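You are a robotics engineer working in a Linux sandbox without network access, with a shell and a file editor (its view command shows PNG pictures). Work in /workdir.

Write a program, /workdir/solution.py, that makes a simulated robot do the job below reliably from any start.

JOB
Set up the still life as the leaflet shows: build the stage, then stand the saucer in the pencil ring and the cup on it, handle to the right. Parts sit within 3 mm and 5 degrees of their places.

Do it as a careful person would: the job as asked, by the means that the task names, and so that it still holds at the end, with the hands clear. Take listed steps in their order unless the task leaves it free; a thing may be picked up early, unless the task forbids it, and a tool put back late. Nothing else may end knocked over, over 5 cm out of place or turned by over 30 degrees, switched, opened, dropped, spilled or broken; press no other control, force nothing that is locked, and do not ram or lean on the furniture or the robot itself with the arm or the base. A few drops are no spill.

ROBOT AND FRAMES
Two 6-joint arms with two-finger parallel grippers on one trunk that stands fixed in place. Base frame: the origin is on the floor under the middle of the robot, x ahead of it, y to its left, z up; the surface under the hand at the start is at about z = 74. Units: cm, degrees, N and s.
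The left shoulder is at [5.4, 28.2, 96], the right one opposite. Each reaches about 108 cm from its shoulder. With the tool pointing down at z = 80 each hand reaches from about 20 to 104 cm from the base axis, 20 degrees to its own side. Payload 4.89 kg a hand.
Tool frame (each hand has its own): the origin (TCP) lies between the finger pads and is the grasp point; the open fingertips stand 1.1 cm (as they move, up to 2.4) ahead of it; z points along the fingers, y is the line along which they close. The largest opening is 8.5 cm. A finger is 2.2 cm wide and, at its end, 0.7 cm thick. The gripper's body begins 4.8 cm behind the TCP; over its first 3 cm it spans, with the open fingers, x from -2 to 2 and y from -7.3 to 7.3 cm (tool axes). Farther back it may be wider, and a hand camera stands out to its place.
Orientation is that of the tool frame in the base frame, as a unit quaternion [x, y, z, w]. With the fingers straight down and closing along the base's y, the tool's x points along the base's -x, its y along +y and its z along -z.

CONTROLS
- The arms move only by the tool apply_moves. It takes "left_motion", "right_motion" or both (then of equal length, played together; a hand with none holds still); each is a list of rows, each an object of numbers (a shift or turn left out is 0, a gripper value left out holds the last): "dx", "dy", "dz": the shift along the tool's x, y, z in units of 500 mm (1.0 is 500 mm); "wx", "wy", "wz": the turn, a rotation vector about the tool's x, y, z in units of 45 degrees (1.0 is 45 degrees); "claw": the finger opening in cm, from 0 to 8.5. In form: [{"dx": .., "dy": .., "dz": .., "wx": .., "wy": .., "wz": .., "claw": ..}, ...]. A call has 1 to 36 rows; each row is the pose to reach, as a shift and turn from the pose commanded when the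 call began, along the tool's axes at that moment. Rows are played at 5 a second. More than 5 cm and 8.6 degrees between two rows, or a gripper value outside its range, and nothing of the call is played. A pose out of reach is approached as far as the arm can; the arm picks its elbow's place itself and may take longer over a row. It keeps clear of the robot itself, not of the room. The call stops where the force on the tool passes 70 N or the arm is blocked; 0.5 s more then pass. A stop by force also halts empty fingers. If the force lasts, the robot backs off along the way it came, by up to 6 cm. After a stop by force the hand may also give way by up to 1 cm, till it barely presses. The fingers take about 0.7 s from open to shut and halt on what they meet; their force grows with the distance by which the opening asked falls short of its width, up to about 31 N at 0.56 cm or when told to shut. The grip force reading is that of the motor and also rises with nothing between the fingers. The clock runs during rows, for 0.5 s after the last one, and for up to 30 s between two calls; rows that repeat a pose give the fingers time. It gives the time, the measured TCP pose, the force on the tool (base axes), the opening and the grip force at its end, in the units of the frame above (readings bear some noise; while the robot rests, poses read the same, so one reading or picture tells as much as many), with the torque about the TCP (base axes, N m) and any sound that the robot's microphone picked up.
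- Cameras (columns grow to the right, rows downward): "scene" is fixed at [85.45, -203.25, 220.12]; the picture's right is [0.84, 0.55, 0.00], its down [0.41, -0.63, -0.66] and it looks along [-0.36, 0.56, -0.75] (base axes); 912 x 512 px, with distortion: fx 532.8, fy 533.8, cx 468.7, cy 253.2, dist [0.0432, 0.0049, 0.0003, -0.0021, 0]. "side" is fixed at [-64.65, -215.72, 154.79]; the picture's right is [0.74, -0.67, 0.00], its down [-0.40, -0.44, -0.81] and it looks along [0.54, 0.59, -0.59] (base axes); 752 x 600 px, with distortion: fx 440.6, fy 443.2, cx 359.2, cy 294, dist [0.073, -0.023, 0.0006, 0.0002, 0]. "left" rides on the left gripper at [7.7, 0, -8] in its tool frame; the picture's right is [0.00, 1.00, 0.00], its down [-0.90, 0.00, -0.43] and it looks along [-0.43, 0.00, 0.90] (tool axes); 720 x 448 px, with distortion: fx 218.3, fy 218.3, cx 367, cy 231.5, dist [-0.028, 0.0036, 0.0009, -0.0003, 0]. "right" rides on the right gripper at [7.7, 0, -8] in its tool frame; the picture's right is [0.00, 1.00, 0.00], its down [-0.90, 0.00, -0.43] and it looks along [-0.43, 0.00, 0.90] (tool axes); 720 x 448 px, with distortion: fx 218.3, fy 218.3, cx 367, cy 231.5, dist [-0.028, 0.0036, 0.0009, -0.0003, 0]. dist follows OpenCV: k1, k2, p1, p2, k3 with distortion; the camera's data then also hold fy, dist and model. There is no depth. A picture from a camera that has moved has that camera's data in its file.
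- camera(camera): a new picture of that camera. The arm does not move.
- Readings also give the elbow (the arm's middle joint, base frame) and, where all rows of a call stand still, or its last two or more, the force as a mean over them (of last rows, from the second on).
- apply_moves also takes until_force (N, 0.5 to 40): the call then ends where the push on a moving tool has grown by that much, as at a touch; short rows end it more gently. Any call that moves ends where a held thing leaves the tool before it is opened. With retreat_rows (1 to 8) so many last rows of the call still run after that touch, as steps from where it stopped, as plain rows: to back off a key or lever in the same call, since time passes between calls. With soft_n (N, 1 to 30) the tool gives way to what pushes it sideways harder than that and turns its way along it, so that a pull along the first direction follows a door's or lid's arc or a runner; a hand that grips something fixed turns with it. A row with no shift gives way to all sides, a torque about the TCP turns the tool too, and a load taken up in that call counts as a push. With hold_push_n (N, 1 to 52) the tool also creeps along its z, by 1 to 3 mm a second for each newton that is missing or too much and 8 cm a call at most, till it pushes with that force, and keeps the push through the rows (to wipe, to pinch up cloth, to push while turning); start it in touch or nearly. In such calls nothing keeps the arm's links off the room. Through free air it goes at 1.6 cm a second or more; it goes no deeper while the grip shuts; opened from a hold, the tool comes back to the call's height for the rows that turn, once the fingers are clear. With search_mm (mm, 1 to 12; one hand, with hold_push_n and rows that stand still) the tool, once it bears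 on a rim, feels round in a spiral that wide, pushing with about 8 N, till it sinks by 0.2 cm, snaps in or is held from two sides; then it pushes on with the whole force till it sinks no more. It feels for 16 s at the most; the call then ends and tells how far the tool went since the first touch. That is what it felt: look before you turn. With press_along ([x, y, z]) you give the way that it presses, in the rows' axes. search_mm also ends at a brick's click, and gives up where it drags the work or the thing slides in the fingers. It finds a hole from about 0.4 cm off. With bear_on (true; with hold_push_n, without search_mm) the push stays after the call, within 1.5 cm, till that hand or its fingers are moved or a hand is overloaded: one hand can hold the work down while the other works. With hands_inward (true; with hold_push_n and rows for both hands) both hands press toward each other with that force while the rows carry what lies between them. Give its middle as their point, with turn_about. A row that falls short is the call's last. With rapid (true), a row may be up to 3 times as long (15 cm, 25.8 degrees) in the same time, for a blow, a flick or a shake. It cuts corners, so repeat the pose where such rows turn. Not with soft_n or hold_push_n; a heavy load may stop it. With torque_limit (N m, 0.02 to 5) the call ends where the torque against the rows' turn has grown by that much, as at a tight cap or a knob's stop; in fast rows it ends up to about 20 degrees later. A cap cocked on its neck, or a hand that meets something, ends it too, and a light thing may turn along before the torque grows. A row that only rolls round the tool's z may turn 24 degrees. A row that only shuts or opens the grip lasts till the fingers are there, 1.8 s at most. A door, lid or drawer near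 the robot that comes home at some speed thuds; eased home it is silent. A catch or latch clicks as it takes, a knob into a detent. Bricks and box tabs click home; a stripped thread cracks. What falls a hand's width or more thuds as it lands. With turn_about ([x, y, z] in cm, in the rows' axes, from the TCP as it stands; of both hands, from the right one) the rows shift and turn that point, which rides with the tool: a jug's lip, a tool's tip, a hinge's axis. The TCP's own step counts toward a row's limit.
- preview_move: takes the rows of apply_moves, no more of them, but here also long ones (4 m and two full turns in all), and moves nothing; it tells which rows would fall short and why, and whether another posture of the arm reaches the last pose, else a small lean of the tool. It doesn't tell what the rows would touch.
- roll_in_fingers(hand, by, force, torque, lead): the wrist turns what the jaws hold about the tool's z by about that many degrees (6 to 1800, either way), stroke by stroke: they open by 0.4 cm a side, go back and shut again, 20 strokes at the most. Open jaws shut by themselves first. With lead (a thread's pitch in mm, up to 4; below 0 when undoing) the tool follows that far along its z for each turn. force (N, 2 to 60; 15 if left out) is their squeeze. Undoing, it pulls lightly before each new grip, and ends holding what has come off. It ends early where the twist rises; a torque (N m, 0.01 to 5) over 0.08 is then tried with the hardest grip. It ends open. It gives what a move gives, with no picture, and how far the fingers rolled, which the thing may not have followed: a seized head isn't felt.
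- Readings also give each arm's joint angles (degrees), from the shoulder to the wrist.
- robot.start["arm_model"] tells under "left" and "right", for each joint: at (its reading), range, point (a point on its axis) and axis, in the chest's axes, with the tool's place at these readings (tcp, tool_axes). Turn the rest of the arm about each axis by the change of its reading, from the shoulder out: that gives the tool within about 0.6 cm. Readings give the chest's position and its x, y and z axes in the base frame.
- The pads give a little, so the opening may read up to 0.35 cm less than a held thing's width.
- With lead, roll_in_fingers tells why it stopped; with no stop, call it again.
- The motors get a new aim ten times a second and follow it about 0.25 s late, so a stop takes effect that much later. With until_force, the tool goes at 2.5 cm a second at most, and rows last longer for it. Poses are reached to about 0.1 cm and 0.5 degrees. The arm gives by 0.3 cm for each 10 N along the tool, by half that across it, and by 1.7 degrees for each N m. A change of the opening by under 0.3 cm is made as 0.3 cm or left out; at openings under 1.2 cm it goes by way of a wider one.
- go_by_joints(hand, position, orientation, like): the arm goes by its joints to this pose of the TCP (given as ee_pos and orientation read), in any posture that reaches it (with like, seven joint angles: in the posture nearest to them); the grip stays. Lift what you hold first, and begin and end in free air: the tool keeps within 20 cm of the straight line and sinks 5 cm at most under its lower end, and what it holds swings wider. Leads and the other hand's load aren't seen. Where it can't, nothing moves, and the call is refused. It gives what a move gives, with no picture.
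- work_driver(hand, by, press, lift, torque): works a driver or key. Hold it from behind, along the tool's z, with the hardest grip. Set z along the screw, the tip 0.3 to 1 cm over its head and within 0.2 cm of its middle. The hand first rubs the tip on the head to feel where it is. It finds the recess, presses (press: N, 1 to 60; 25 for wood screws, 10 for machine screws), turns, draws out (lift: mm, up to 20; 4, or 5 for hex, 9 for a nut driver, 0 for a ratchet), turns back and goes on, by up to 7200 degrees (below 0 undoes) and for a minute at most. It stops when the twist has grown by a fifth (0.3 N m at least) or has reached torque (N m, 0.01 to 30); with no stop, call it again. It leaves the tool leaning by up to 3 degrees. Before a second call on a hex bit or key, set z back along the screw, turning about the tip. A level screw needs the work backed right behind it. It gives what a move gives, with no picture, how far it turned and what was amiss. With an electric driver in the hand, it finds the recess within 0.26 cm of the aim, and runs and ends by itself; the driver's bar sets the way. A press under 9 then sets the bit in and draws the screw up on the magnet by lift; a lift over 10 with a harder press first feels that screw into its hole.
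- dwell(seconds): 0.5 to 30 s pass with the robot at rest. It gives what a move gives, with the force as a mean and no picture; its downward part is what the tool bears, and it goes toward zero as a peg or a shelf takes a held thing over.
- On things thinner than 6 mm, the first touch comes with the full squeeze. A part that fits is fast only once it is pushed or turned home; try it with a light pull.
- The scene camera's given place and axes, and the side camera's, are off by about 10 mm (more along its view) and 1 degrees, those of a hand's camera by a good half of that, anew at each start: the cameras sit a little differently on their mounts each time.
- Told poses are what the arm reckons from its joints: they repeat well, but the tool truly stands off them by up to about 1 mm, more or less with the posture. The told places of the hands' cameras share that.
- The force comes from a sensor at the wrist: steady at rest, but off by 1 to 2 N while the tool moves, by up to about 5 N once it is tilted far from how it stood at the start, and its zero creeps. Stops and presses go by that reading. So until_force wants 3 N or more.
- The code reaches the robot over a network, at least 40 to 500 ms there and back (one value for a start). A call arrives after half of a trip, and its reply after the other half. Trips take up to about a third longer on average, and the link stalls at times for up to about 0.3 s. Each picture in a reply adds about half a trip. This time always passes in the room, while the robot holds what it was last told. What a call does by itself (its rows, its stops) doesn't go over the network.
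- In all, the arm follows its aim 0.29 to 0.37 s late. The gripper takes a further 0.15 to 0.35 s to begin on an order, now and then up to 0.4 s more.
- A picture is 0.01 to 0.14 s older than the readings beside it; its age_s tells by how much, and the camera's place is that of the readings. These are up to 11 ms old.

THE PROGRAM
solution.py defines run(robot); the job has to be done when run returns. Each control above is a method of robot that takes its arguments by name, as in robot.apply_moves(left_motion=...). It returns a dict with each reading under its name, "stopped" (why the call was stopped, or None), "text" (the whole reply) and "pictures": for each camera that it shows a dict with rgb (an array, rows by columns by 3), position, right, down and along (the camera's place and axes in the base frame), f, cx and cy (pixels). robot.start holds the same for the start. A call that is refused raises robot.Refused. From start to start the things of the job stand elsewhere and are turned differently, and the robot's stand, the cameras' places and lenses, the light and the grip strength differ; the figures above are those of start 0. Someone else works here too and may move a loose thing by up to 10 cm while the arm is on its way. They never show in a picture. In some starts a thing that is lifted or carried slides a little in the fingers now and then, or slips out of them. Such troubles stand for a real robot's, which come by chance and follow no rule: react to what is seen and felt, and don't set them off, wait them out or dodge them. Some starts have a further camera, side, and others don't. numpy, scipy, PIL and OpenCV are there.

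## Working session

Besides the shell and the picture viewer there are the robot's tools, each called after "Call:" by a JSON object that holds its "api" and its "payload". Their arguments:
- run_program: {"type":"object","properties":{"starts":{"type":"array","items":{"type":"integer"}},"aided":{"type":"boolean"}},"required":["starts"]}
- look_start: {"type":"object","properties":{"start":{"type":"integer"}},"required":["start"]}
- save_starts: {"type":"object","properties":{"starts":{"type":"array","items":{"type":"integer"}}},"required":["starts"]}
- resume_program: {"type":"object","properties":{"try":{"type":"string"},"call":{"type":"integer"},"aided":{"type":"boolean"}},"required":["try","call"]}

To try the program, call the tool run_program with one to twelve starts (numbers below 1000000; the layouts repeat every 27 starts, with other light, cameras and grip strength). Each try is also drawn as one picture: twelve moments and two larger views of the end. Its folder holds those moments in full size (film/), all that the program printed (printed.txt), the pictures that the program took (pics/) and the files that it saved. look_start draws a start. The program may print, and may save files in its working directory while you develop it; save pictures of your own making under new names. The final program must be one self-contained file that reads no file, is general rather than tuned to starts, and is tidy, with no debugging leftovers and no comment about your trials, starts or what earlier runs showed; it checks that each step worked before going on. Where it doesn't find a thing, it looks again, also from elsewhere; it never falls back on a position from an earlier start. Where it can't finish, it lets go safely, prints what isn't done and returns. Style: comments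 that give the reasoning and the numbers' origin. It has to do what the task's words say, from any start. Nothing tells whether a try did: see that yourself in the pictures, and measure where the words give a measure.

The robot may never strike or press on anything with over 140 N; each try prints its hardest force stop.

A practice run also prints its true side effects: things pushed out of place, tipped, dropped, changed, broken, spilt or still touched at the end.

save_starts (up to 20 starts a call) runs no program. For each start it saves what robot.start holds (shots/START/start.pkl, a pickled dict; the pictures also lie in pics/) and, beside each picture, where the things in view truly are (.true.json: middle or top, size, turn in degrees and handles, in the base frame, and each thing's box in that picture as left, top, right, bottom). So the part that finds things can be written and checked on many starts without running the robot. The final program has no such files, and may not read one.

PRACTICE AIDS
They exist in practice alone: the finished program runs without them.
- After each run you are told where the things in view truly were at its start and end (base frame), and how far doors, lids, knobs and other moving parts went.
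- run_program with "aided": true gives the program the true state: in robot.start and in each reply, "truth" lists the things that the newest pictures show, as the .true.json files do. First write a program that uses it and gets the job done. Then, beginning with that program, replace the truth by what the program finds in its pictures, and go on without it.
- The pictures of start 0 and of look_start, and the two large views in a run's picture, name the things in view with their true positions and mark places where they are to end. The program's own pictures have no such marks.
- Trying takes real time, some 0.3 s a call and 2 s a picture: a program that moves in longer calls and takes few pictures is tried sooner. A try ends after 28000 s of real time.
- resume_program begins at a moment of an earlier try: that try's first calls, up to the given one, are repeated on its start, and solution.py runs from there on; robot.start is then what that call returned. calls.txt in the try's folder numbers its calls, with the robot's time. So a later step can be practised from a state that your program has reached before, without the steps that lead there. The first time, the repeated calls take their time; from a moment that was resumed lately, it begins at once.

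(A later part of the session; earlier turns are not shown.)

```bash
cd /workdir && cat src/a_shapes.py src/b_arms.py
```

```text
"""Set up the still life: build the stage, then stand the saucer and the cup on it.

The leaflet's steps are: 1 floor, 2 three posts, 3 orange back panel, 4 black side panel,
5 long cap rail, 6 short cap rail, 7 saucer in the ring, 8 cup with its handle to the right.

Every thing has a small model. It is found by its colour in the hand cameras' pictures and
then measured by fitting the model's edges; the cameras' mounts are calibrated on the stage
floor first. The floor is too wide for the jaws, so its first post serves as a handle to turn
it to face the robot, which makes the stage's right the robot's right. A carried part is
measured again over its place by both cameras, set in by feel and looked at afterwards.

Units are cm, degrees and N. A pose is a 4 x 4 matrix in the base frame.
"""
import itertools

import cv2
import numpy as np
from scipy.optimize import least_squares
from scipy.spatial.distance import cdist
from scipy.spatial.transform import Rotation

# ------------------------------------------------------------------------------- geometry

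X, Y, Z = np.eye(3)
ORIGIN = np.zeros(3)
RANDOM = np.random.default_rng(0)


def length(v):
    return np.linalg.norm(v, axis=-1)


def unit(v):
    v = np.asarray(v, float)
    return v / np.maximum(length(v), 1e-9)[..., None]


def frame(axes=None, at=ORIGIN):
    pose = np.eye(4)
    if axes is not None:
        pose[:3, :3] = axes
    pose[:3, 3] = at
    return pose


def shift(by):
    return frame(at=by)


def turn(rotvec, about=ORIGIN):
    """The motion that turns by a rotation vector, in degrees, about a point."""
    axes = rotations(np.array(rotvec, float))
    return frame(axes, about - axes @ about)


def inverse(pose):
    return frame(pose[:3, :3].T, -pose[:3, 3] @ pose[:3, :3])


def apply(pose, points):
    return np.asarray(points, float) @ pose[:3, :3].T + pose[:3, 3]


def place(pose):
    return pose[..., :3, 3]


def turn_between(a, b):
    """The rotation vector, in degrees and base axes, that turns pose a like pose b."""
    return Rotation.from_matrix(b[:3, :3] @ a[:3, :3].T).as_rotvec(degrees=True)


def swing(a, b):
    """The shortest rotation vector, in degrees, that takes direction a to direction b."""
    normal = np.cross(a, b)
    return unit(normal) * np.degrees(np.arctan2(length(normal), np.sum(a * b, -1)))[..., None]


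def yaw_of(pose):
    return np.degrees(np.arctan2(pose[1, 0], pose[0, 0]))


def tilt_of(pose):
    return length(swing(pose[:3, 2], Z))


def level(at, yaw):
    return shift(at) @ turn(Z * yaw)


def wrap(angle, period=360.0):
    return (angle + period / 2) % period - period / 2


def ring(count):
    """Level unit vectors all round."""
    angle = (np.arange(count) + 0.5) * 2 * np.pi / count
    return np.stack([np.cos(angle), np.sin(angle), 0 * angle], 1)


def spread(points, count):
    """So many of the points, each as far as possible from those before it."""
    chosen = [points[length(points - points.mean(0)).argmax()]]
    gap = np.full(len(points), np.inf)
    while len(chosen) < min(count, len(points)):
        gap = np.minimum(gap, length(points - chosen[-1]))
        chosen.append(points[gap.argmax()])
    return np.array(chosen)


def frames(axes, at):
    """Many poses at once."""
    poses = np.tile(np.eye(4), (len(at), 1, 1))
    poses[:, :3, :3], poses[:, :3, 3] = axes, at
    return poses


def rotations(rotvecs):
    return Rotation.from_rotvec(rotvecs, degrees=True).as_matrix()


def carried(poses, points):
    """Points of a frame at each of that frame's poses."""
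    return points @ poses[:, :3, :3].transpose(0, 2, 1) + place(poses)[:, None]


class Solids:
    """A set of boxes, each a pose and three half sizes, for clearances and lines of sight."""

    def __init__(self, boxes):
        # A box far under the room's floor keeps the arrays from being empty.
        boxes = list(boxes) or [(shift(-500 * Z), np.ones(3))]
        self.axes = np.hstack([pose[:3, :3] for pose, _ in boxes]).astype(np.float32)
        self.offset = np.array([place(pose) @ pose[:3, :3] for pose, _ in boxes], np.float32)
        self.half = np.array([half for _, half in boxes], np.float32)

    def local(self, points):
        points = np.asarray(points, np.float32)
        return (points @ self.axes).reshape(len(points), len(self.half), 3) - self.offset

    def distance(self, points):
        """From each point to the nearest box; below zero inside one."""
        flat = np.reshape(points, (-1, 3))
        out = np.empty(len(flat))
        for i in range(0, len(flat), 4000):
            x, y, z = np.moveaxis(np.abs(self.local(flat[i:i + 4000])) - self.half, -1, 0)
            outside = np.sqrt(sum(np.maximum(d, 0) ** 2 for d in (x, y, z)))
            out[i:i + 4000] = (outside + np.minimum(np.maximum(np.maximum(x, y), z), 0)).min(1)
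        return out.reshape(np.shape(points)[:-1])

    def hide(self, eye, points):
        """Which of the points have a box between them and the eye."""
        start = self.local(points)
        way = self.local([eye]) - start
        way[np.abs(way) < 1e-6] = 1e-6
        a, b = (-self.half - start) / way, (self.half - start) / way
        enter, leave = np.minimum(a, b).max(2), np.maximum(a, b).min(2)
        return ((enter < leave) & (leave > 0) & (enter < 1)).any(1)


# ----------------------------------------------------------------------- the things' models
# All sizes are the parts' own, measured in calibrated close views.

SPAN_X, SPAN_Y = 9.8, 7.8           # from the floor's middle to its sockets
POST_HEIGHT, TENON, PEG = 15.0, 1.6, 1.8
PANEL_HEIGHT, RAIL_HEIGHT = 14.8, 1.4
FLOOR_HEIGHT, BOARD_HEIGHT = 2.0, 1.2
PENCIL_RING = np.array([0.5, -1.25, 0.02])
SAUCER_WELL = 0.4                   # height of the saucer's well over its foot
BENCH_Z = 74.0                      # as the job states it; the calibration refines it


class Shape:
    """Boxes that fill a thing, and points on the edges that a camera sees of it.

    An edge point has a direction, the normals of the two faces that meet there and, for a
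    mark on a face, the side that is darker. A point on a tube has a radius instead: its two
    outlines depend on the eye, as do those of a wall that is turned about z.
    """

    def __init__(self, colour, width=0.0, opening=0.0, approach=0.0, depth=0.0):
        self.colour = colour
        self.trust = 0.7            # how surely it shows that colour
        self.width = width          # between the fingers
        self.opening = opening      # of the fingers as they come and go
        self.approach = approach    # their straight way onto the thing
        self.depth = depth          # the thing's straight way down into its place
        self.grasps = []            # tool pose at the pick, tool pose once it is held, cost
        self.entries = []           # a point that enters a mouth, and that mouth once it is home
        self.feel = np.vstack([ORIGIN, 0.14 * ring(5), 0.28 * ring(8)])    # where to try for it
        self.tap = 0.35             # how deep into the mouth such a try goes
        self.bias = ORIGIN          # how far it is held to one side on its last way down
        self.boxes = []
        self.edges = np.zeros((0, 5, 3))
        self.tubes = np.zeros((0, 10))
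        self.wall = np.zeros((0, 2))
        self.hull = np.zeros((0, 3))
        self.patches = {}           # points that show a colour, where the hull will not do
        self.rests = [np.eye(4)]    # the ways in which it can lie on a level top
        self.stands = [np.eye(4)]   # those in which it may be set aside, the best first
        self.twins = [np.eye(4)]    # turns that leave it the same
        self.doubles = [np.eye(4)]  # turns that leave it nearly the same

    @property
    def middle(self):
        return (self.hull.min(0) + self.hull.max(0)) / 2

    def half_turns(self, *axes):
        return [np.eye(4)] + [turn(180 * axis, self.middle) for axis in axes]

    def line(self, a, b, face, other=None, dark=ORIGIN, step=0.6):
        a, b = np.array(a, float), np.array(b, float)
        count = max(2, int(round(length(b - a) / step)))
        rest = [unit(b - a), face, face if other is None else other, dark]
        rows = [[a + (b - a) * (k + 1) / (count + 1)] + rest for k in range(count)]
        self.edges = np.concatenate([self.edges, rows])

    def block(self, low, high, edges=True, step=0.6):
        low, high = np.array(low, float), np.array(high, float)
        middle, half = (low + high) / 2, (high - low) / 2
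        self.boxes.append((shift(middle), half))
        for along, u, v in ((X, Y, Z), (Y, Z, X), (Z, X, Y)):
            for su, sv in itertools.product((-1, 1), repeat=2):
                centre, reach = middle + (su * u + sv * v) * half, along * half
                count = 2 + int(length(reach) / 0.8)
                self.hull = np.vstack([self.hull, np.linspace(centre - reach, centre + reach, count)])
                if edges:
                    self.line(centre - reach, centre + reach, su * u, sv * v,
                              step=min(step, max(0.3, length(reach) / 4)))

    def oblong(self, x0, x1, y0, y1, dark_inside, step):
        """A rectangular mark on the face z = 0."""
        corners = np.array([[x0, y0, 0], [x1, y0, 0], [x1, y1, 0], [x0, y1, 0]])
        for a, b in zip(corners, np.roll(corners, -1, 0)):
            inward = np.cross(Z, unit(b - a))
            self.line(a, b, Z, dark=inward if dark_inside else -inward, step=step)

    def hole(self, centre, radius, face):
        rows = [[centre + radius * out, np.cross(Z, out), face, face, -out] for out in ring(10)]
        self.edges = np.concatenate([self.edges, rows])

    def tube(self, points, radius, root=ORIGIN):
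        """A round rod. A rim has no outline toward its root, the wall that it tops."""
        points = np.array(points, float)
        rows = np.c_[points, unit(np.gradient(points, axis=0, edge_order=2)),
                     np.broadcast_to(root, points.shape), np.full(len(points), radius)]
        self.tubes = np.vstack([self.tubes, rows])

    def drum(self, radius, z0, z1):
        """An upright cylinder, filled by four boxes that make an octagon."""
        half = np.array([0.95 * radius, 0.39 * radius, (z1 - z0) / 2])
        self.boxes += [(level(Z * (z0 + z1) / 2, yaw), half) for yaw in (0, 45, 90, 135)]
        self.hull = np.vstack([self.hull] + [radius * ring(20) + z * Z for z in (z0, z1)])

    def grasp(self, at, pad, azimuth, tilt, cost, roll=0.0, skew=0.0, side=ORIGIN):
        """A way to hold the thing, with a point of it `pad` cm up from the fingertips.

        The tool is tilted about the line along which the fingers close, and rolled across it.
        A skew leans the fingers against the faces that they close on, to reach farther.
        It comes from above, unless `side` turns it about that point.
        """
        base, turned = shift(at) @ turn(side), turn(azimuth * Z) @ turn(roll * X)
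        tool = turn(tilt * Y) @ DOWN @ shift((pad - fingertip(self.width)) * Z)
        lift = self.opening / 2 * abs(np.sin(np.radians(skew)))
        self.grasps.append((base @ shift(lift * Z) @ turned @ turn(skew * X) @ tool,
                            base @ turned @ tool, cost + (tilt / 30) ** 2 + abs(skew)))

    def square_grasps(self):
        """The tool poses and costs of the grasps that have no skew."""
        picks, held, cost = map(np.array, zip(*self.grasps))
        square = np.isclose(picks, held).all((1, 2))
        return held[square], cost[square]

    def fills(self, gap):
        """Whether fingers that have shut to this gap have the thing between them."""
        return self.width / 3 < gap < self.width + 0.9

    def drop_seams(self):
        """Forget the edges at which two of the boxes join flush."""
        point, _, face, other, _ = np.moveaxis(self.edges, 1, 0)
        solids, across = Solids(self.boxes), 0.05 * (face - other)
        covered = np.minimum(solids.distance(point + across), solids.distance(point - across))
        self.edges = self.edges[covered > -0.01]

    def outline(self, eye):
        """The edges that face an eye: point, direction, side, kind (all in the thing's frame).

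        The side points out of the thing at an OUTLINE and to the darker side at a MARK.
        """
        point, along, face, other, dark = np.moveaxis(self.edges, 1, 0)
        sight = unit(eye - point)
        a, b = (face * sight).sum(1), (other * sight).sum(1)
        is_mark = dark.any(1)
        kind = np.where(is_mark, MARK, np.where((a > 0) & (b > 0), CREASE, OUTLINE))
        side = np.where(is_mark[:, None], dark, face + other)
        seen = np.where(is_mark, a > 0.2, (a > 0) | (b > 0))
        parts = [(point[seen], along[seen], side[seen], kind[seen])]
        centre, along, root, radius = np.split(self.tubes, [3, 6, 9], 1)
        across = np.cross(along, unit(eye - centre))
        for sign in (-1, 1):
            side = sign * unit(across)
            seen = (length(across) > 0.3) & ((side * root).sum(1) < 0.3)
            parts.append(((centre + radius * side)[seen], along[seen], side[seen],
                          np.full(seen.sum(), OUTLINE)))
        if len(self.wall):
            parts += self.wall_outline(eye)
        return [np.concatenate(column) for column in zip(*parts)]

    def wall_outline(self, eye):
        """Where the line of sight grazes the turned wall, on either side."""
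        r, z = self.wall.T
        slope = np.gradient(r, z)
        cosine = (r + slope * (eye[2] - z)) / max(length(eye[:2]), 1e-6)
        seen = np.abs(cosine) < 0.95
        r, z, slope = r[seen, None], z[seen, None], slope[seen, None]
        parts = []
        for sign in (-1, 1):
            angle = np.arctan2(eye[1], eye[0]) + sign * np.arccos(cosine[seen])
            out = np.stack([np.cos(angle), np.sin(angle), 0 * angle], 1)
            point, normal = r * out + z * Z, unit(out - slope * Z)
            parts.append((point, unit(np.cross(normal, eye - point)), normal,
                          np.full(len(point), OUTLINE)))
        return parts


MARK, OUTLINE, CREASE = range(3)
# Back left (where both walls meet), back right, front left; x is the stage's right, y its back.
SOCKETS = np.array([[-SPAN_X, SPAN_Y, 0], [SPAN_X, SPAN_Y, 0], [-SPAN_X, -SPAN_Y, 0]])


def board_shape():
    """The work board, from the middle of its top, with the posts' rack and the two stands."""
    shape = Shape("grey")
    shape.block([-43, -16, -BOARD_HEIGHT], [43, 16, 0], step=1.5)
    shape.edges = shape.edges[shape.edges[:, 0, 2] == 0]
    shape.block([-41.5, 7.9, 0], [-22.5, 12.1, 2.1], edges=False)
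    shape.block([27.5, 11.3, 0], [34.5, 14.7, 2.2], edges=False)
    shape.block([-21.7, -8.5, 0], [-18.3, -1.5, 2.2], edges=False)
    return shape


def backdrop_shape():
    """The room behind the board that is left to the shirt and the leaning leaflet."""
    shape = Shape("any")
    shape.block([-52, 22, -BOARD_HEIGHT], [17, 30, 8.5], edges=False)
< truncated lines 346-359 >
...of.
    corners = np.array([[-1, -1, 0], [-1, 1, 0], [1, 1, 0], [1, -1, 0]]) * [10.8, 8.8, 0]
    shape.patches["brown"] = np.linspace(corners[:-1], corners[1:], 9).reshape(-1, 3)
    shape.patches["white"] = PENCIL_RING + np.clip(2 * ring(24), -1, 1) * [8.3, 7.3, 0]
    shape.doubles = shape.half_turns(Z)
    return shape


def post_shape():
    """A post, from its lower shoulder, with a groove 0.5 wide in each face."""
    shape = Shape("pine", width=2.4, opening=4.0, approach=7.0, depth=TENON)
    shape.block([-1.2, -1.2, 0], [1.2, 1.2, POST_HEIGHT], step=0.7)
    shape.block([-0.68, -0.68, -TENON], [0.68, 0.68, 0])
    shape.drop_seams()
    for face, sign in itertools.product((X, Y, -X, -Y), (-1, 1)):
        across = sign * np.cross(Z, face)
        lip = 1.2 * face + 0.25 * across
        shape.line(lip, lip + POST_HEIGHT * Z, face, dark=-across, step=0.9)
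    shape.block([-0.26, -0.26, POST_HEIGHT], [0.26, 0.26, POST_HEIGHT + PEG], edges=False)
    shape.tube(np.outer(POST_HEIGHT + np.linspace(0.5, 1.5, 5), Z), 0.375)
    shape.stands = [turn(90 * X)]
    shape.rests += shape.stands
    shape.twins = [turn(yaw * Z) for yaw in (0, 90, 180, 270)]
    shape.doubles = shape.half_turns(X)
    shape.entries = [(-TENON * Z, ORIGIN)]
    for azimuth, tilt in itertools.product(range(0, 360, 90), range(-75, 76, 15)):
        shape.grasp(12.7 * Z, 1.8, azimuth, tilt, 0)
        shape.grasp(11.5 * Z, 0.5, azimuth, tilt, 3)    # the tips stay off the ground if it lies
    return shape


def panel_shape(width, colour):
    """A panel, from the middle of its lower edge."""
    shape = Shape(colour, width=0.4, opening=2.4, approach=4.5, depth=POST_HEIGHT)
    shape.block([-width / 2, -0.2, 0], [width / 2, 0.2, PANEL_HEIGHT])
    shape.rests = shape.stands = [turn(90 * X)]
    shape.twins = shape.half_turns(X, Y, Z)
    # A groove leaves 1 mm beyond the panel's end and 0.5 mm to either side of it.
    shape.entries = [(end * width / 2, end * (width / 2 - 0.12) + POST_HEIGHT * Z) for end in (X, -X)]
    shape.feel = np.outer([0, 0.06, -0.06, 0.12, -0.12, 0.18, -0.18, 0.03, -0.03], Y)
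    shape.tap = 0.6     # it gives in the fingers before a miss is felt
    for azimuth, tilt, skew in itertools.product((0, 180), range(-45, 46, 5), range(-16, 17, 2)):
        shape.grasp((PANEL_HEIGHT - 1.5) * Z, 0.8 if skew else 1.6, azimuth, tilt, 0, skew=skew)
    # One that has fallen is taken by whichever edge is free.
    shape.doubles = [np.eye(4), turn(90 * Y, shape.middle)]
    for angle, along, azimuth, tilt, skew in itertools.product(
            range(0, 360, 90), (-4, 0, 4), (0, 180), (-35, 0, 35), range(-24, 25, 12)):
        height = (width if angle % 180 else PANEL_HEIGHT) / 2 - 1.5
        at = shape.middle + apply(turn(angle * Y), [along, 0, height])
        shape.grasp(at, 0.8 if skew else 1.6, azimuth, tilt, 3 + abs(along), skew=skew, side=angle * Y)
    return shape


def rail_shape(span, lap_below):
    """A cap rail, from the middle of its underside; its half lap is at the -x end."""
    shape = Shape("brown", width=2.4, opening=3.5, approach=3.0, depth=PEG)
    z0, z1 = (0, RAIL_HEIGHT / 2) if lap_below else (RAIL_HEIGHT / 2, RAIL_HEIGHT)
    shape.block([1.2 - span, -1.2, 0], [span + 1.2, 1.2, RAIL_HEIGHT])
    shape.block([-1.2 - span, -1.2, z0], [1.2 - span, 1.2, z1])
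    shape.drop_seams()
    for x, low, high in ((span, 0, RAIL_HEIGHT), (-span, z0, z1)):
        shape.hole(x * X + high * Z, 0.45, Z)
        shape.hole(x * X + low * Z, 0.45, -Z)
    shape.rests = [turn(roll * X) for roll in (0, 35, 90)]   # flat, on the board's edge, on its side
    shape.stands = [turn(roll * X) for roll in (0, 90, -90, 180)]
    shape.doubles = shape.half_turns(X, Y, Z)
    shape.entries = [(x * X + z * Z, x * X + PEG * Z) for x, z in ((span, 0), (-span, z0))]
    # The holes have 0.75 mm of play each, enough for one lap's shoulder to land on the other lap.
    shape.bias = ORIGIN if lap_below else 0.15 * (X - Y)
    for part, azimuth, tilt, skew in itertools.product(
            np.linspace(-0.8, 0.8, 9), (0, 180), range(-45, 46, 15), range(-15, 16, 5)):
        # The lower corner of a tilted fingertip, too, stays 0.25 over the underside.
        height = 0.25 + 1.1 * abs(np.sin(np.radians(tilt)))
        shape.grasp([part * span, 0, height], 0, azimuth, tilt, 12 * part ** 2, skew=skew)
        # One that has fallen on its side or its back is taken near an end, to be passed on.
        for roll, y, z in ((90, 1.2 - height, 0.7), (-90, height - 1.2, 0.7), (180, 0, 1.4 - height)):
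            if abs(part) > 0.5 and abs(tilt) <= 30:
                shape.grasp([part * span, y, z], 0, azimuth, tilt, 8, skew=skew, side=roll * X)
    return shape


def saucer_shape():
    """The saucer, from the middle of its foot."""
    shape = Shape("white", width=0.3, opening=1.4, approach=3.0)
    shape.drum(3.0, 0, 1.0)
    shape.drum(5.8, 1.4, 1.8)
    shape.tube(5.83 * ring(72) + 1.92 * Z, 0.13, root=-unit(ring(72) + 0.6 * Z))
    shape.twins = [turn(yaw * Z) for yaw in range(0, 360, 15)]
    # It is wider than the jaws, so they take its rim. They come 8 degrees steeper than its wall,
    # which keeps the hand off the bench.
    for azimuth, sign in itertools.product(range(0, 360, 15), (1, -1)):
        rim = apply(turn(azimuth * Z), [0, -4.9 * sign, 1.3])
        shape.grasp(rim, 0, azimuth, 0, 0, roll=61 * sign, skew=-8 * sign)
        shape.grasp(rim, 0, azimuth, 0, 10, roll=61 * sign)
    return shape


CUP_WALL = np.array([[1.55, 0], [1.58, 0.6], [2.1, 1.05], [2.6, 1.7], [2.9, 2.7], [3.03, 4.0],
                     [3.06, 5.2]])
CUP_HANDLE = np.array([[3.4, 0, 4.45], [3.8, 0, 4.55], [4.2, 0, 4.55], [4.6, 0, 4.42],
                       [4.92, 0, 4.15], [5.1, 0, 3.78], [5.12, 0, 3.38], [4.95, 0, 3.0],
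                       [4.65, 0, 2.7], [4.27, 0, 2.48], [3.87, 0, 2.32], [3.45, 0, 2.17]])


def cup_shape():
    """The cup, from the middle of its foot; the handle points along x."""
    shape = Shape("stone", width=6.1, opening=7.8, approach=5.0, depth=1.0)
    shape.trust = 0.3   # its glaze takes on the colour of what it stands on
    shape.drum(1.4, 0.1, 1.4)
    shape.drum(2.2, 1.4, 2.4)
    shape.drum(2.7, 2.4, 4.9)
    shape.block([3.0, -0.15, 2.2], [5.2, 0.15, 4.6], edges=False)
    heights = np.arange(1.1, 4.8, 0.3)
    shape.wall = np.c_[np.interp(heights, CUP_WALL[:, 1], CUP_WALL[:, 0]), heights]
    shape.tube(2.94 * ring(48) + 5.1 * Z, 0.15, root=-Z)
    shape.tube(1.45 * ring(20) + 0.12 * Z, 0.12, root=unit(Z - ring(20)))
    shape.tube(CUP_HANDLE, 0.29)
    shape.hull = np.vstack([r * ring(16) + z * Z for r, z in CUP_WALL[[0, 3, 4, 6]]] + [CUP_HANDLE])
    # On its side it rolls until the handle touches the ground.
    shape.rests += [turn(tilt * X) @ turn(roll * Z) for tilt in (60, 82) for roll in (-30, 210)]
    shape.doubles = [turn(yaw * Z) for yaw in range(0, 360, 8)]
    for azimuth, tilt in itertools.product(range(0, 360, 10), range(-75, 76, 15)):
        if abs(wrap(azimuth, 180)) <= 50:   # the fingers stay off the handle
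            shape.grasp(4.0 * Z, 1.4, azimuth, tilt, (wrap(azimuth, 180) / 50) ** 2)
    return shape


class Thing:
    """A thing of the job. Its pose is None for as long as it has not been found."""

    def __init__(self, name, shape):
        self.name, self.shape, self.pose = name, shape, None

    @property
    def at(self):
        return place(self.pose)

    @property
    def middle(self):
        return apply(self.pose, self.shape.middle)

    @property
    def hull(self):
        return apply(self.pose, self.shape.hull)

    @property
    def is_tall(self):
        """Whether it stands on end, which it does only where something holds it."""
        return np.ptp(self.hull[:, 2]) > 14

    def boxes(self):
        if self.pose is None:
            return []
        return [(self.pose @ local, half) for local, half in self.shape.boxes]


def solids_of(things):
    return Solids(box for thing in things for box in thing.boxes())


class Trouble(Exception):
    """A step did not work out; it may be tried again from a new look."""


# ----------------------------------------------------------------------------------- arms
# Link lengths and joint ranges are those of robot.start["arm_model"].

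UPPER_ARM, FOREARM, WRIST_OFFSET, WRIST_LINK, HAND_LENGTH = 42.5, 39.2, 13.4, 10.0, 24.2
MOST_STRETCH = UPPER_ARM + FOREARM - 0.9    # leaves the elbow bent by 17 degrees
DOWN = frame(np.diag([-1.0, 1.0, -1.0]))
OPEN = 8.5


def fingertip(gap):
    """How far the fingertips stand ahead of the TCP: 1.1 when open, 2.4 when nearly shut."""
    return np.sqrt(5.7 ** 2 - (gap / 2 - 0.5) ** 2) - 3.25


def hand_spheres(gap):
    """Spheres (x, y, z, radius) in the tool frame that cover the gripper and its camera."""
    y, tip = gap / 2, fingertip(gap)
    finger = [(x, y + 0.37, tip - back, 0.37) for x in (-0.8, 0, 0.8) for back in (0.3, 1.0)]
    finger += [(x, y + 0.6, tip - back, 0.6) for x in (-0.6, 0.6) for back in (1.7, 2.5, 3.3)]
    finger += [(x, y + 1.2, tip - 4.4, 1.0) for x in (-1.0, 1.0)]
    for part in np.linspace(0, 1, 4):
        outer = (1 - part) * np.array([y + 2.2, tip - 5.1]) + part * np.array([5.8, -7.8])
        finger += [(x, *outer, 1.0) for x in (-0.5, 0.5)]
    finger += [(1.0, y / 2 + 1.3, -5.2, 1.2), (-1.0, y / 2 + 1.3, -5.2, 1.2), (0, 4.6, -8.6, 1.7)]
    finger = np.array(finger)
    body = [(0, 0, -6.9, 2.1), (0, 0, -9.8, 4.0), (0, 0, -13, 4.2), (0, 0, -17, 4.4),
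            (0, 0, -21, 4.6), (0, 0, -25.5, 4.8), (5, 0, -11.5, 1.8), (8.3, 0, -9.3, 2.8)]
    return np.vstack([finger, finger * [1, -1, 1, 1], body])


def tool_pose(at, yaw=0.0, lean=(0.0, 0.0)):
    """The tool pointing down, turned by yaw, its tip then swung toward base x and y by lean."""
    return shift(at) @ turn([lean[1], -lean[0], 0]) @ turn(Z * yaw) @ DOWN


class Arm:
    """One arm: its kinematics, its latest readings and what it holds."""

    def __init__(self, name, start):
        self.name = name
        self.side = 1 if name == "left" else -1
        self.base = np.add(start["chest position"], start["arm_model"][name]["point"][0])
        self.load = None        # the thing in the fingers
        self.hold = None        # its pose in the tool frame
        self.read(start)
        self.lens = Lens(start["pictures"][name])
        self.camera = inverse(self.pose) @ told_pose(start["pictures"][name])
        self.mount = np.eye(4)  # from the camera's told pose to its true one
        self.grey = None        # the work board's colour as this camera shows it

    def read(self, reply):
        axes = Rotation.from_quat(reply[self.name + "_orientation"]).as_matrix()
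        self.pose = frame(axes, reply[self.name + "_ee_pos"])
        self.gap = float(np.clip(reply[self.name + "_finger_gap"], 0, OPEN))
        self.force = np.array(reply[self.name + "_wrist_force"])
        self.torque = np.array(reply[self.name + "_ft_torque"])
        if self.load:
            self.load.pose = self.pose @ self.hold

    def posture(self, poses):
        """The joints for tool poses, with the elbow up and the wrist as it starts."""
        x, z = poses[:, :3, 0], poses[:, :3, 2]
        hand = place(poses) - HAND_LENGTH * z - self.base
        sideways = np.arcsin(np.minimum(1, WRIST_OFFSET / length(hand[:, :2])))
        heading = np.arctan2(hand[:, 1], hand[:, 0]) + self.side * sideways
        ahead = np.stack([np.cos(heading), np.sin(heading), 0 * heading], 1)
        left = np.cross(Z, ahead)
        link = unit(np.cross(z, left))
        wrist = hand - WRIST_LINK * link
        out, up = (wrist * ahead).sum(1), wrist[:, 2]
        stretch = np.hypot(out, up)
        bend = np.arccos(np.clip((stretch ** 2 - UPPER_ARM ** 2 - FOREARM ** 2)
                                 / (2 * UPPER_ARM * FOREARM), -1, 1))
        lift = np.arctan2(out, up) - np.arctan2(FOREARM * np.sin(bend),
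                                                UPPER_ARM + FOREARM * np.cos(bend))
        elbow = UPPER_ARM * (np.sin(lift)[:, None] * ahead + np.cos(lift)[:, None] * Z)
        return dict(
            stretch=stretch, outward=self.side * left,
            hand=hand + self.base, wrist=wrist + self.base, elbow=elbow + self.base,
            pitch=np.degrees(lift + bend + np.arctan2(link[:, 2], (link * ahead).sum(1))),
            slant=np.degrees(np.arcsin(np.clip((z * left).sum(1), -1, 1))),
            roll=self.side * np.degrees(np.arctan2((np.cross(link, x) * z).sum(1),
                                                   -(link * x).sum(1))))

    def reaches(self, poses, slack=0.0):
        """Which poses lie well inside the joints' ranges and away from the wrist's lock."""
        q = self.posture(np.reshape(poses, (-1, 4, 4)))
        return ((q["stretch"] < MOST_STRETCH + 0.5 * slack) & (q["stretch"] > 22)
                & (np.abs(q["roll"]) < 166 + 6 * slack) & (np.abs(q["slant"]) < 62 + 6 * slack)
                & (q["pitch"] > -50) & (q["pitch"] < 255))

    def spheres(self, poses, gap):
        """Centres (pose, sphere, xyz) and radii that cover the whole arm; the camera is last."""
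        poses = np.reshape(poses, (-1, 4, 4))
        q = self.posture(poses)
        knuckle = q["wrist"] + WRIST_OFFSET * q["outward"]
        inward = -13.8 * q["outward"]   # the upper arm runs inside the forearm
        links = [(q["hand"], q["wrist"], (0.4, 0.75, 1.1), 4.7),
                 (q["wrist"], knuckle, (0.35, 0.7, 1.03), 4.7),
                 (knuckle, q["elbow"], np.linspace(0.14, 1, 7), 4.8),
                 (q["elbow"], q["elbow"] + inward, (0.1, 0.55), 6.5),
                 (q["elbow"] + inward, self.base + inward, (0, 0.2, 0.4), 6.5)]
        centres = [a + part * (b - a) for a, b, parts, _ in links for part in parts]
        radii = [radius for _, _, parts, radius in links for _ in parts]
        hand = hand_spheres(gap)
        return (np.concatenate([np.stack(centres, 1), carried(poses, hand[:, :3])], 1),
                np.r_[radii, hand[:, 3]])

    def line(self, a, b, step=3.0):
        """Poses from a to b, rolling the way round that the last joint allows."""
        sway = swing(a[:3, 2], b[:3, 2])
        twist = turn_between(turn(sway) @ a, b) @ b[:3, 2]
        for roll in (twist, twist - np.copysign(360, twist)):
            count = int(max(1, np.ceil(length(place(b) - place(a)) / step),
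                            np.ceil(np.hypot(length(sway), roll) / min(7.5, 3 * step))))
            part = np.linspace(0, 1, count + 1)[:, None]
            poses = frames(rotations(part * sway) @ a[:3, :3] @ rotations(part * roll * Z),
                           place(a) + part * (place(b) - place(a)))
            if np.abs(np.diff(self.posture(poses)["roll"])).max() < 180:
                break
        return poses[1:]


def told_pose(picture):
    axes = np.column_stack([picture["right"], picture["down"], picture["along"]])
    return frame(Rotation.from_matrix(axes).as_matrix(), picture["position"])
```

```bash
cd /workdir && sed -n 340,362p src/a_shapes.py; sed -n 1,330p src/c_vision.py
```

```text
def backdrop_shape():
    """The room behind the board that is left to the shirt and the leaning leaflet."""
    shape = Shape("any")
    shape.block([-52, 22, -BOARD_HEIGHT], [17, 30, 8.5], edges=False)
    shape.block([-52, 30, -BOARD_HEIGHT], [-4, 45, 26], edges=False)
    shape.block([-4, 30, -BOARD_HEIGHT], [17, 45, 9], edges=False)
    return shape


def floor_shape():
    """The stage floor, from the middle of its top, with its sheet of paper and its sockets."""
    shape = Shape("brown")
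    shape.block([-11.5, -9.5, -FLOOR_HEIGHT], [11.5, 9.5, 0], step=0.9)
    shape.edges = shape.edges[shape.edges[:, 0, 2] > -FLOOR_HEIGHT]
    shape.oblong(-8.04, 9.04, -8.79, 6.29, False, 0.7)
    for x, y, _ in SOCKETS:
        shape.oblong(x - 0.72, x + 0.72, y - 0.72, y + 0.72, True, 0.5)
    # The wood shows at three sides of the paper; at the front it is too narrow to be sure of.
    corners = np.array([[-1, -1, 0], [-1, 1, 0], [1, 1, 0], [1, -1, 0]]) * [10.8, 8.8, 0]
    shape.patches["brown"] = np.linspace(corners[:-1], corners[1:], 9).reshape(-1, 3)
    shape.patches["white"] = PENCIL_RING + np.clip(2 * ring(24), -1, 1) * [8.3, 7.3, 0]
# --------------------------------------------------------------------------------- vision

GAMMA = 1.8     # from grey levels to light, as the cameras' blurred edges show it


def widen(mask, by):
    return cv2.dilate(mask.view(np.uint8), np.ones((2 * by + 1, 2 * by + 1), np.uint8)) > 0


class Lens:
    """From a camera's frame to its pixels and back, with OpenCV's distortion."""

    def __init__(self, picture):
        self.focus = np.array([picture["f"], picture.get("fy", picture["f"])])
        self.centre = np.array([picture["cx"], picture["cy"]])
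        self.dist = np.array(picture.get("dist", np.zeros(5)), float)
        self.size = np.array(picture["rgb"].shape[1::-1])
        columns, rows = np.meshgrid(*(np.arange(1.5, n + 1.5, 4) for n in self.size))
        self.coarse_rays = self.rays(np.dstack([columns, rows]))

    def rays(self, pixels):
        flat = ((pixels - self.centre) / self.focus).reshape(-1, 1, 2)
        flat = cv2.undistortPoints(flat, np.eye(3), self.dist).reshape(pixels.shape)
        return unit(np.concatenate([flat, np.ones_like(flat[..., :1])], -1))

    def pixels(self, points):
        """Points behind the camera come out far outside the picture."""
        x, y, z = np.moveaxis(points, -1, 0)
        z = np.maximum(z, 0.3 * np.hypot(x, y) + 1e-9)
        x, y = x / z, y / z
        k1, k2, p1, p2, k3 = self.dist
        r2 = x * x + y * y
        scale = 1 + r2 * (k1 + r2 * (k2 + r2 * k3)) + 2 * (p1 * y + p2 * x)
        return np.stack([x * scale + p2 * r2, y * scale + p1 * r2], -1) * self.focus + self.centre

    def holds(self, pixels, border=3):
        column, row = pixels[..., 0], pixels[..., 1]
        return ((np.minimum(column, row) > border) & (column < self.size[0] - 1 - border)
                & (row < self.size[1] - 1 - border))

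    def look_up(self, image, pixels, coarseness=1):
        index = (np.clip(pixels + 0.5, 0, self.size - 1) / coarseness).astype(int)
        return image[index[..., 1], index[..., 0]]

    def enlarge(self, coarse):
        return coarse.repeat(4, 0).repeat(4, 1)[:self.size[1], :self.size[0]]

    def depth_of(self, centres, radii):
        """A coarse picture of how far off the nearest of some spheres is."""
        ahead = centres[:, 2] > -radii
        centres, radii = centres[ahead], radii[ahead]
        along = (self.coarse_rays @ centres.T).astype(np.float32)
        hit = (along > 0) & (along ** 2 > length(centres) ** 2 - radii ** 2)
        return np.where(hit, along - radii, np.inf).min(2)

    def shows(self, points, depth):
        """Which points lie in the picture and in front of such spheres."""
        pixels = self.pixels(points)
        return self.holds(pixels) & (length(points) < self.look_up(depth, pixels, 4))


class View:
    """A hand camera's picture, with where it was taken from and what the arms hide in it."""

    def __init__(self, arm, other, picture):
        self.arm, self.lens, self.told = arm, arm.lens, told_pose(picture)
        self.rgb = cv2.GaussianBlur(np.asarray(picture["rgb"], np.float32), (0, 0), 0.6)
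        self.nudge = np.eye(4)      # how far the arm's reckoning is off in this posture
        (own, own_radii), (far, far_radii) = (a.spheres(a.pose, a.gap) for a in (arm, other))
        centres = apply(inverse(self.pose), np.vstack([own[0, :-2], far[0]]))
        self.arm_depth = self.lens.depth_of(centres, np.r_[own_radii[:-2], far_radii] + 0.15)
        self.masks = self.sort_colours()

    @property
    def pose(self):
        return self.told @ self.arm.mount @ self.nudge

    @property
    def eye(self):
        return place(self.pose)

    def pixels(self, points):
        return self.lens.pixels(apply(inverse(self.pose), points))

    def shows(self, points):
        return self.lens.shows(apply(inverse(self.pose), points), self.arm_depth)

    def meet(self, rays, height):
        """Where rays of the camera's frame come down to a height."""
        rays = rays @ self.pose[:3, :3].T
        return self.eye + rays * ((height - self.eye[2]) / np.minimum(rays[..., 2], -1e-3))[..., None]

    def sort_colours(self):
        """A mask for each material.

        The tones are log(R/G), log(G/B) and log(G), less those of the grey work board, which
        takes out the camera's cast and exposure. The limits lie between the materials' tones.
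        """
        red, green, blue = cv2.split(np.log(cv2.GaussianBlur(self.rgb, (0, 0), 0.6) + 4))
        tones = np.dstack([red - green, green - blue, green])
        if self.arm.grey is None:
            # The board is by far the largest thing of a neutral colour under the hand.
            below = self.meet(self.lens.coarse_rays, BENCH_Z) - place(self.arm.pose)
            coarse = tones[::4, ::4][length(below[..., :2]) < 28]
            neutral = coarse[(np.abs(coarse[:, :2]) < 0.22).all(1) & (coarse[:, 2] > 4)]
            if len(neutral) < 300:
                raise Trouble("the work board is not in view")
            some = RANDOM.choice(neutral, 300)
            alike = (np.abs(some - some[:, None]) < [0.02, 0.02, 0.15]).all(2)
            self.arm.grey = np.median(some[alike[alike.sum(1).argmax()]], 0)
        u, v, light = cv2.split(tones - self.arm.grey)
        warmth, redness = u + v, u - v
        ground = (np.hypot(u, v) < 0.03) | (np.hypot(u - 0.2, v - 0.3) < 0.03)
        ground &= np.abs(light) < 0.35
        if ground.sum() > 5000:
            light -= np.median(light[ground])
        black = (light < -0.95) & (warmth < 0.48)
        pale = (warmth < 0.26) & (v < 0.16) & ~black
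        white = pale & (light > 0.21)
        bench = (np.abs(warmth - 0.5) < 0.14) & (redness < -0.06) & (light > -0.6)
        grey = (np.abs(warmth) < 0.085) & (np.abs(redness) < 0.07) & ~white & ~black
        # Where the board's edge blurs into the bench, it has the tone of china in the shade.
        seam = widen(bench, 3) & widen(~widen(~grey, 1), 3)
        # A rail's shaded side has the warm tone that the bench throws on it.
        ruddy = (warmth <= 1.0) & (redness > -0.025) | (light < -1.0) & (redness < 0.05)
        return dict(
            black=black & (u > 0.03), white=white, bench=bench, grey=grey,
            stone=white | pale & ~grey & ~seam & (warmth > 0) & (np.abs(redness) < 0.07),
            orange=(warmth > 1.0) & (redness > 0.05),
            brown=ruddy & (warmth > 0.22) & (light < 0.05) & ~black,
            pine=(warmth > 0.6) & (redness < -0.04))

    def cover(self, things):
        """The pixels that things take up, with a margin."""
        image = np.zeros(self.rgb.shape[:2], np.uint8)
        for thing in things:
            points = apply(inverse(self.pose), thing.hull)
            points = points[points[:, 2] > 0.3 * length(points)]
            if len(points) > 2:
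                cv2.fillConvexPoly(image, cv2.convexHull(self.lens.pixels(points).astype(np.int32)), 1)
        return widen(image, 3)


class Edges:
    """What a view shows across a thing's model edges, up to `reach` pixels to either side."""

    def __init__(self, view, thing, solids, reach, by_colour):
        eye, axes = view.eye, thing.pose[:3, :3].T
        point, along, side, kind = thing.shape.outline(apply(inverse(thing.pose), eye))
        point, along, side = apply(thing.pose, point), along @ axes, side @ axes
        sight = unit(eye - point)
        clear = point + 0.1 * sight + 0.02 * side * (kind != MARK)[:, None]
        seen = view.shows(point) & (np.abs((along * sight).sum(1)) < 0.985) & ~solids.hide(eye, clear)
        self.view, self.thing, self.point, self.kind = view, thing, point[seen], kind[seen]
        self.offsets = np.arange(-reach, reach + 0.1, 0.5)
        if not seen.any():
            return
        pixel = view.pixels(self.point)
        slope = (view.pixels(self.point[:, None] + 0.01 * np.eye(3)) - pixel[:, None]) / 0.01
        tangent = unit((along[seen, :, None] * slope).sum(1))
        normal = tangent[:, ::-1] * [1, -1]
        normal *= np.where(((side[seen, :, None] * slope).sum(1) * normal).sum(1) < 0, -1, 1)[:, None]
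        # Pixels along the normal for each cm that the point shifts.
        self.gain = (slope * normal[:, None]).sum(2)
        steps = np.arange(-reach - 2.5, reach + 2.6, 0.5)
        self.scan(pixel[:, None] + steps[:, None] * normal[:, None], tangent[:, None], by_colour)

    def scan(self, path, tangent, by_colour):
        """Find the steps in colour along the paths, and how well each suits its edge (0 to 1)."""
        def sample(image, at):
            return cv2.remap(image, at.astype(np.float32), None, cv2.INTER_LINEAR,
                             borderMode=cv2.BORDER_REPLICATE)

        rgb = sum(sample(self.view.rgb, path + k * tangent) for k in (-1, 0, 1)) / 3
        # The lens blurs light, not grey levels, so the steepest place is sought in light.
        light = (rgb / 255) ** GAMMA
        steep = length(light[:, 6:-2] - light[:, 2:-6])
        before, here, after = steep[:, :-2], steep[:, 1:-1], steep[:, 2:]
        self.fine = 0.25 * (after - before) / np.maximum(2 * here - before - after, 1e-9)
        change = np.log(rgb[:, 7:-3] + 25) - np.log(rgb[:, 3:-7] + 25)
        contrast = (change ** 2).sum(2)
        self.merit = ((here > before) & (here >= after)) * contrast / (contrast + 0.12 ** 2)
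        own = sample(self.view.masks[self.thing.shape.colour].view(np.uint8), path)
        inside, outside = np.maximum(own[:, :-10], own[:, 2:-8]), own[:, 10:]
        suits = (1 - self.thing.shape.trust * (1 - inside)) * (1 - 0.4 * outside)
        self.merit *= np.choose(self.kind[:, None], [
            change.sum(2) < 0, suits if by_colour else 0.8, 0.4])

    def rates(self, centre):
        """Pixels that each edge moves for a cm of shift and a degree of turn about a centre."""
        return np.c_[self.gain, np.radians(np.cross(self.point - centre, self.gain))]

    def nearest(self, width):
        """For each edge the best step near it: its offset in pixels and its merit."""
        best = (self.merit * np.exp(-0.5 * (self.offsets / width) ** 2)).argmax(1)
        rows = np.arange(len(best))
        return self.offsets[best] + np.clip(self.fine[rows, best], -0.3, 0.3), self.merit[rows, best]


def edges_of(things, views, scene, reach):
    solids = scene.screens()
    found = (Edges(view, thing, solids, reach, not scene.shades(thing))
             for view in views for thing in things)
    return [edges for edges in found if len(edges.point)]


def support(things, views, scene):
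    """How well the views bear out the things' poses (0 to 1)."""
    merits = [np.zeros(0)]
    for edges in edges_of(things, views, scene, 2):
        offset, merit = edges.nearest(1.0)
        merits.append((merit * np.exp(-0.5 * offset ** 2))[edges.kind != CREASE])
    merits = np.concatenate(merits)
    # A few points can match by chance, so they count for less.
    return merits.sum() / (len(merits) + 20)


class Body:
    """Things that move as one in a fit, and how unsure their pose is (cm and degrees)."""

    def __init__(self, things, sideways, upward, tilt, yaw, centre=None):
        self.things = things
        self.centre = things[0].middle if centre is None else centre
        self.doubt = np.array([sideways, sideways, upward, tilt, tilt, yaw], float) + 1e-3
        self.moved = np.zeros(6)

    def move(self, step):
        motion = shift(step[:3]) @ turn(step[3:], self.centre)
        for thing in self.things:
            thing.pose = motion @ thing.pose
        self.centre = self.centre + step[:3]
        self.moved += step

    def snap(self, views, scene, reach=18):
        """Move to where most edges meet a step, by a random search that narrows down."""
        found = edges_of(self.things, views, scene, reach)
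        if not found:
            return
        merit = np.pad(np.vstack([edges.merit for edges in found]), ((0, 0), (12, 12)))
        rates = 2 * np.vstack([edges.rates(self.centre) for edges in found])
        keep = RANDOM.permutation(len(merit))[:500]
        merit, rates = merit[keep].astype(np.float32), rates[keep].astype(np.float32)
        columns = merit.shape[1]
        best = np.zeros((1, 6))
        for scale in 0.7 ** np.arange(9):
            width = 2 + 4 * scale
            soft = np.minimum(cv2.GaussianBlur(merit, (25, 1), width) * 2.5 * width, 1).ravel()
            steps = np.vstack([best, RANDOM.choice(best, 500)
                               + RANDOM.normal(size=(500, 6)) * self.doubt * scale])
            index = np.clip(steps.astype(np.float32) @ rates.T + columns / 2, 0, columns - 1)
            score = soft[index.astype(np.int32) + columns * np.arange(len(merit))].mean(1)
            score -= 0.003 * (((steps + self.moved) / self.doubt) ** 2).sum(1)
            best = steps[np.argsort(-score)[:15]]
        self.move(best[0])


def fit(bodies, views, scene, snap=True):
    """Fit the bodies' edges to the views, by robust Gauss-Newton steps.

    Each view may be off by what the arm's reckoning allows (0.5 mm, 0.1 degree). Things seen
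    in one picture share that error, so their poses against each other come out much finer.
    """
    for body in bodies if snap else ():
        body.snap(views, scene)
    doubt = np.concatenate([body.doubt for body in bodies] + [[0.05] * 3 + [0.1] * 3] * len(views))
    nudges = np.zeros((len(views), 6))
    for width in (2.0, 1.4, 1.0, 0.8):
        matrix = np.diag(doubt ** -2)
        pull = -matrix @ np.concatenate([body.moved for body in bodies] + list(nudges))
        for i, body in enumerate(bodies):
            for edges in edges_of(body.things, views, scene, 4):
                offset, merit = edges.nearest(width)
                rates = np.zeros((len(offset), len(doubt) // 6, 6))
                rates[:, i] = edges.rates(body.centre)
                in_camera = edges.rates(edges.view.eye).reshape(-1, 3) @ edges.view.pose[:3, :3]
                rates[:, len(bodies) + views.index(edges.view)] = -in_camera.reshape(-1, 6)
                rates = rates.reshape(len(offset), -1)
                weighted = rates.T * merit / (1 + (offset / width) ** 2) ** 2
                matrix += weighted @ rates
                pull += weighted @ offset
        steps = np.linalg.solve(matrix, pull).reshape(-1, 6)
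        for body, step in zip(bodies, steps):
            body.move(step)
        nudges += steps[len(bodies):]
        for view, nudge in zip(views, nudges):
            view.nudge = shift(nudge[:3]) @ turn(nudge[3:])
    supports = [support(body.things, views, scene) for body in bodies]
    for view in views:
        view.nudge = np.eye(4)
    return supports


class Silhouette:
    """Where a view shows a colour that none of the known things accounts for."""

    WAYS = ring(16)[:, :2].T

    def __init__(self, view, colour, scene, sought):
        self.view = view
        known = [t for t in scene.known() if t is not sought]
        # Blurred edges of the orange panel look brown, and china is white or stone by its light.
        family = {"any", colour, dict(white="stone", stone="white", brown="orange").get(colour)}
        alike = [t for t in known if family & {t.shape.colour, *t.shape.patches}]
        beside = ~scene.on_bench(view.meet(view.lens.coarse_rays, BENCH_Z), margin=-3)
        taken = view.cover(alike) | view.lens.enlarge(beside)
        arms = view.lens.enlarge(np.isfinite(view.arm_depth))
        self.unsure = taken | arms | view.cover(t for t in known if t in scene.parts)
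        # Thin streaks count only next to a solid patch, as the cup's handle is.
        mask = view.masks[colour] & ~taken
        mask &= widen(~widen(~mask, 2), 25 if colour == "stone" else 4)
        self.spots = np.argwhere(mask)[:, ::-1].astype(float)
        self.gap, self.blob = cv2.distanceTransformWithLabels((~mask).view(np.uint8), cv2.DIST_L2, 3)
        self.extents = np.full((self.blob.max() + 1, 16), -np.inf)
        rim = mask & widen(~mask, 1)
        np.maximum.at(self.extents, self.blob[rim], np.argwhere(rim)[:, ::-1] @ self.WAYS)

    def misfit(self, points, whole):
        """For each set of points, the share that lies off the colour: in sight, and hidden.

        A point counts in full from 1.5 cm off. Colour that sticks out beyond the points counts
        too, if they stand for the whole thing.
        """
        lens, local = self.view.lens, apply(inverse(self.view.pose), points)
        pixels = lens.pixels(local)
        scale = np.abs(local[..., 2]).mean(1, keepdims=True) / lens.focus[0] / 1.5
        off = np.where(lens.holds(pixels), np.minimum(1, lens.look_up(self.gap, pixels) * scale), 1)
        hidden = lens.look_up(self.unsure, pixels) | ~lens.holds(pixels)
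        cost = (off * ~hidden).mean(1)
        if whole:
            centre = pixels.mean(1)
```

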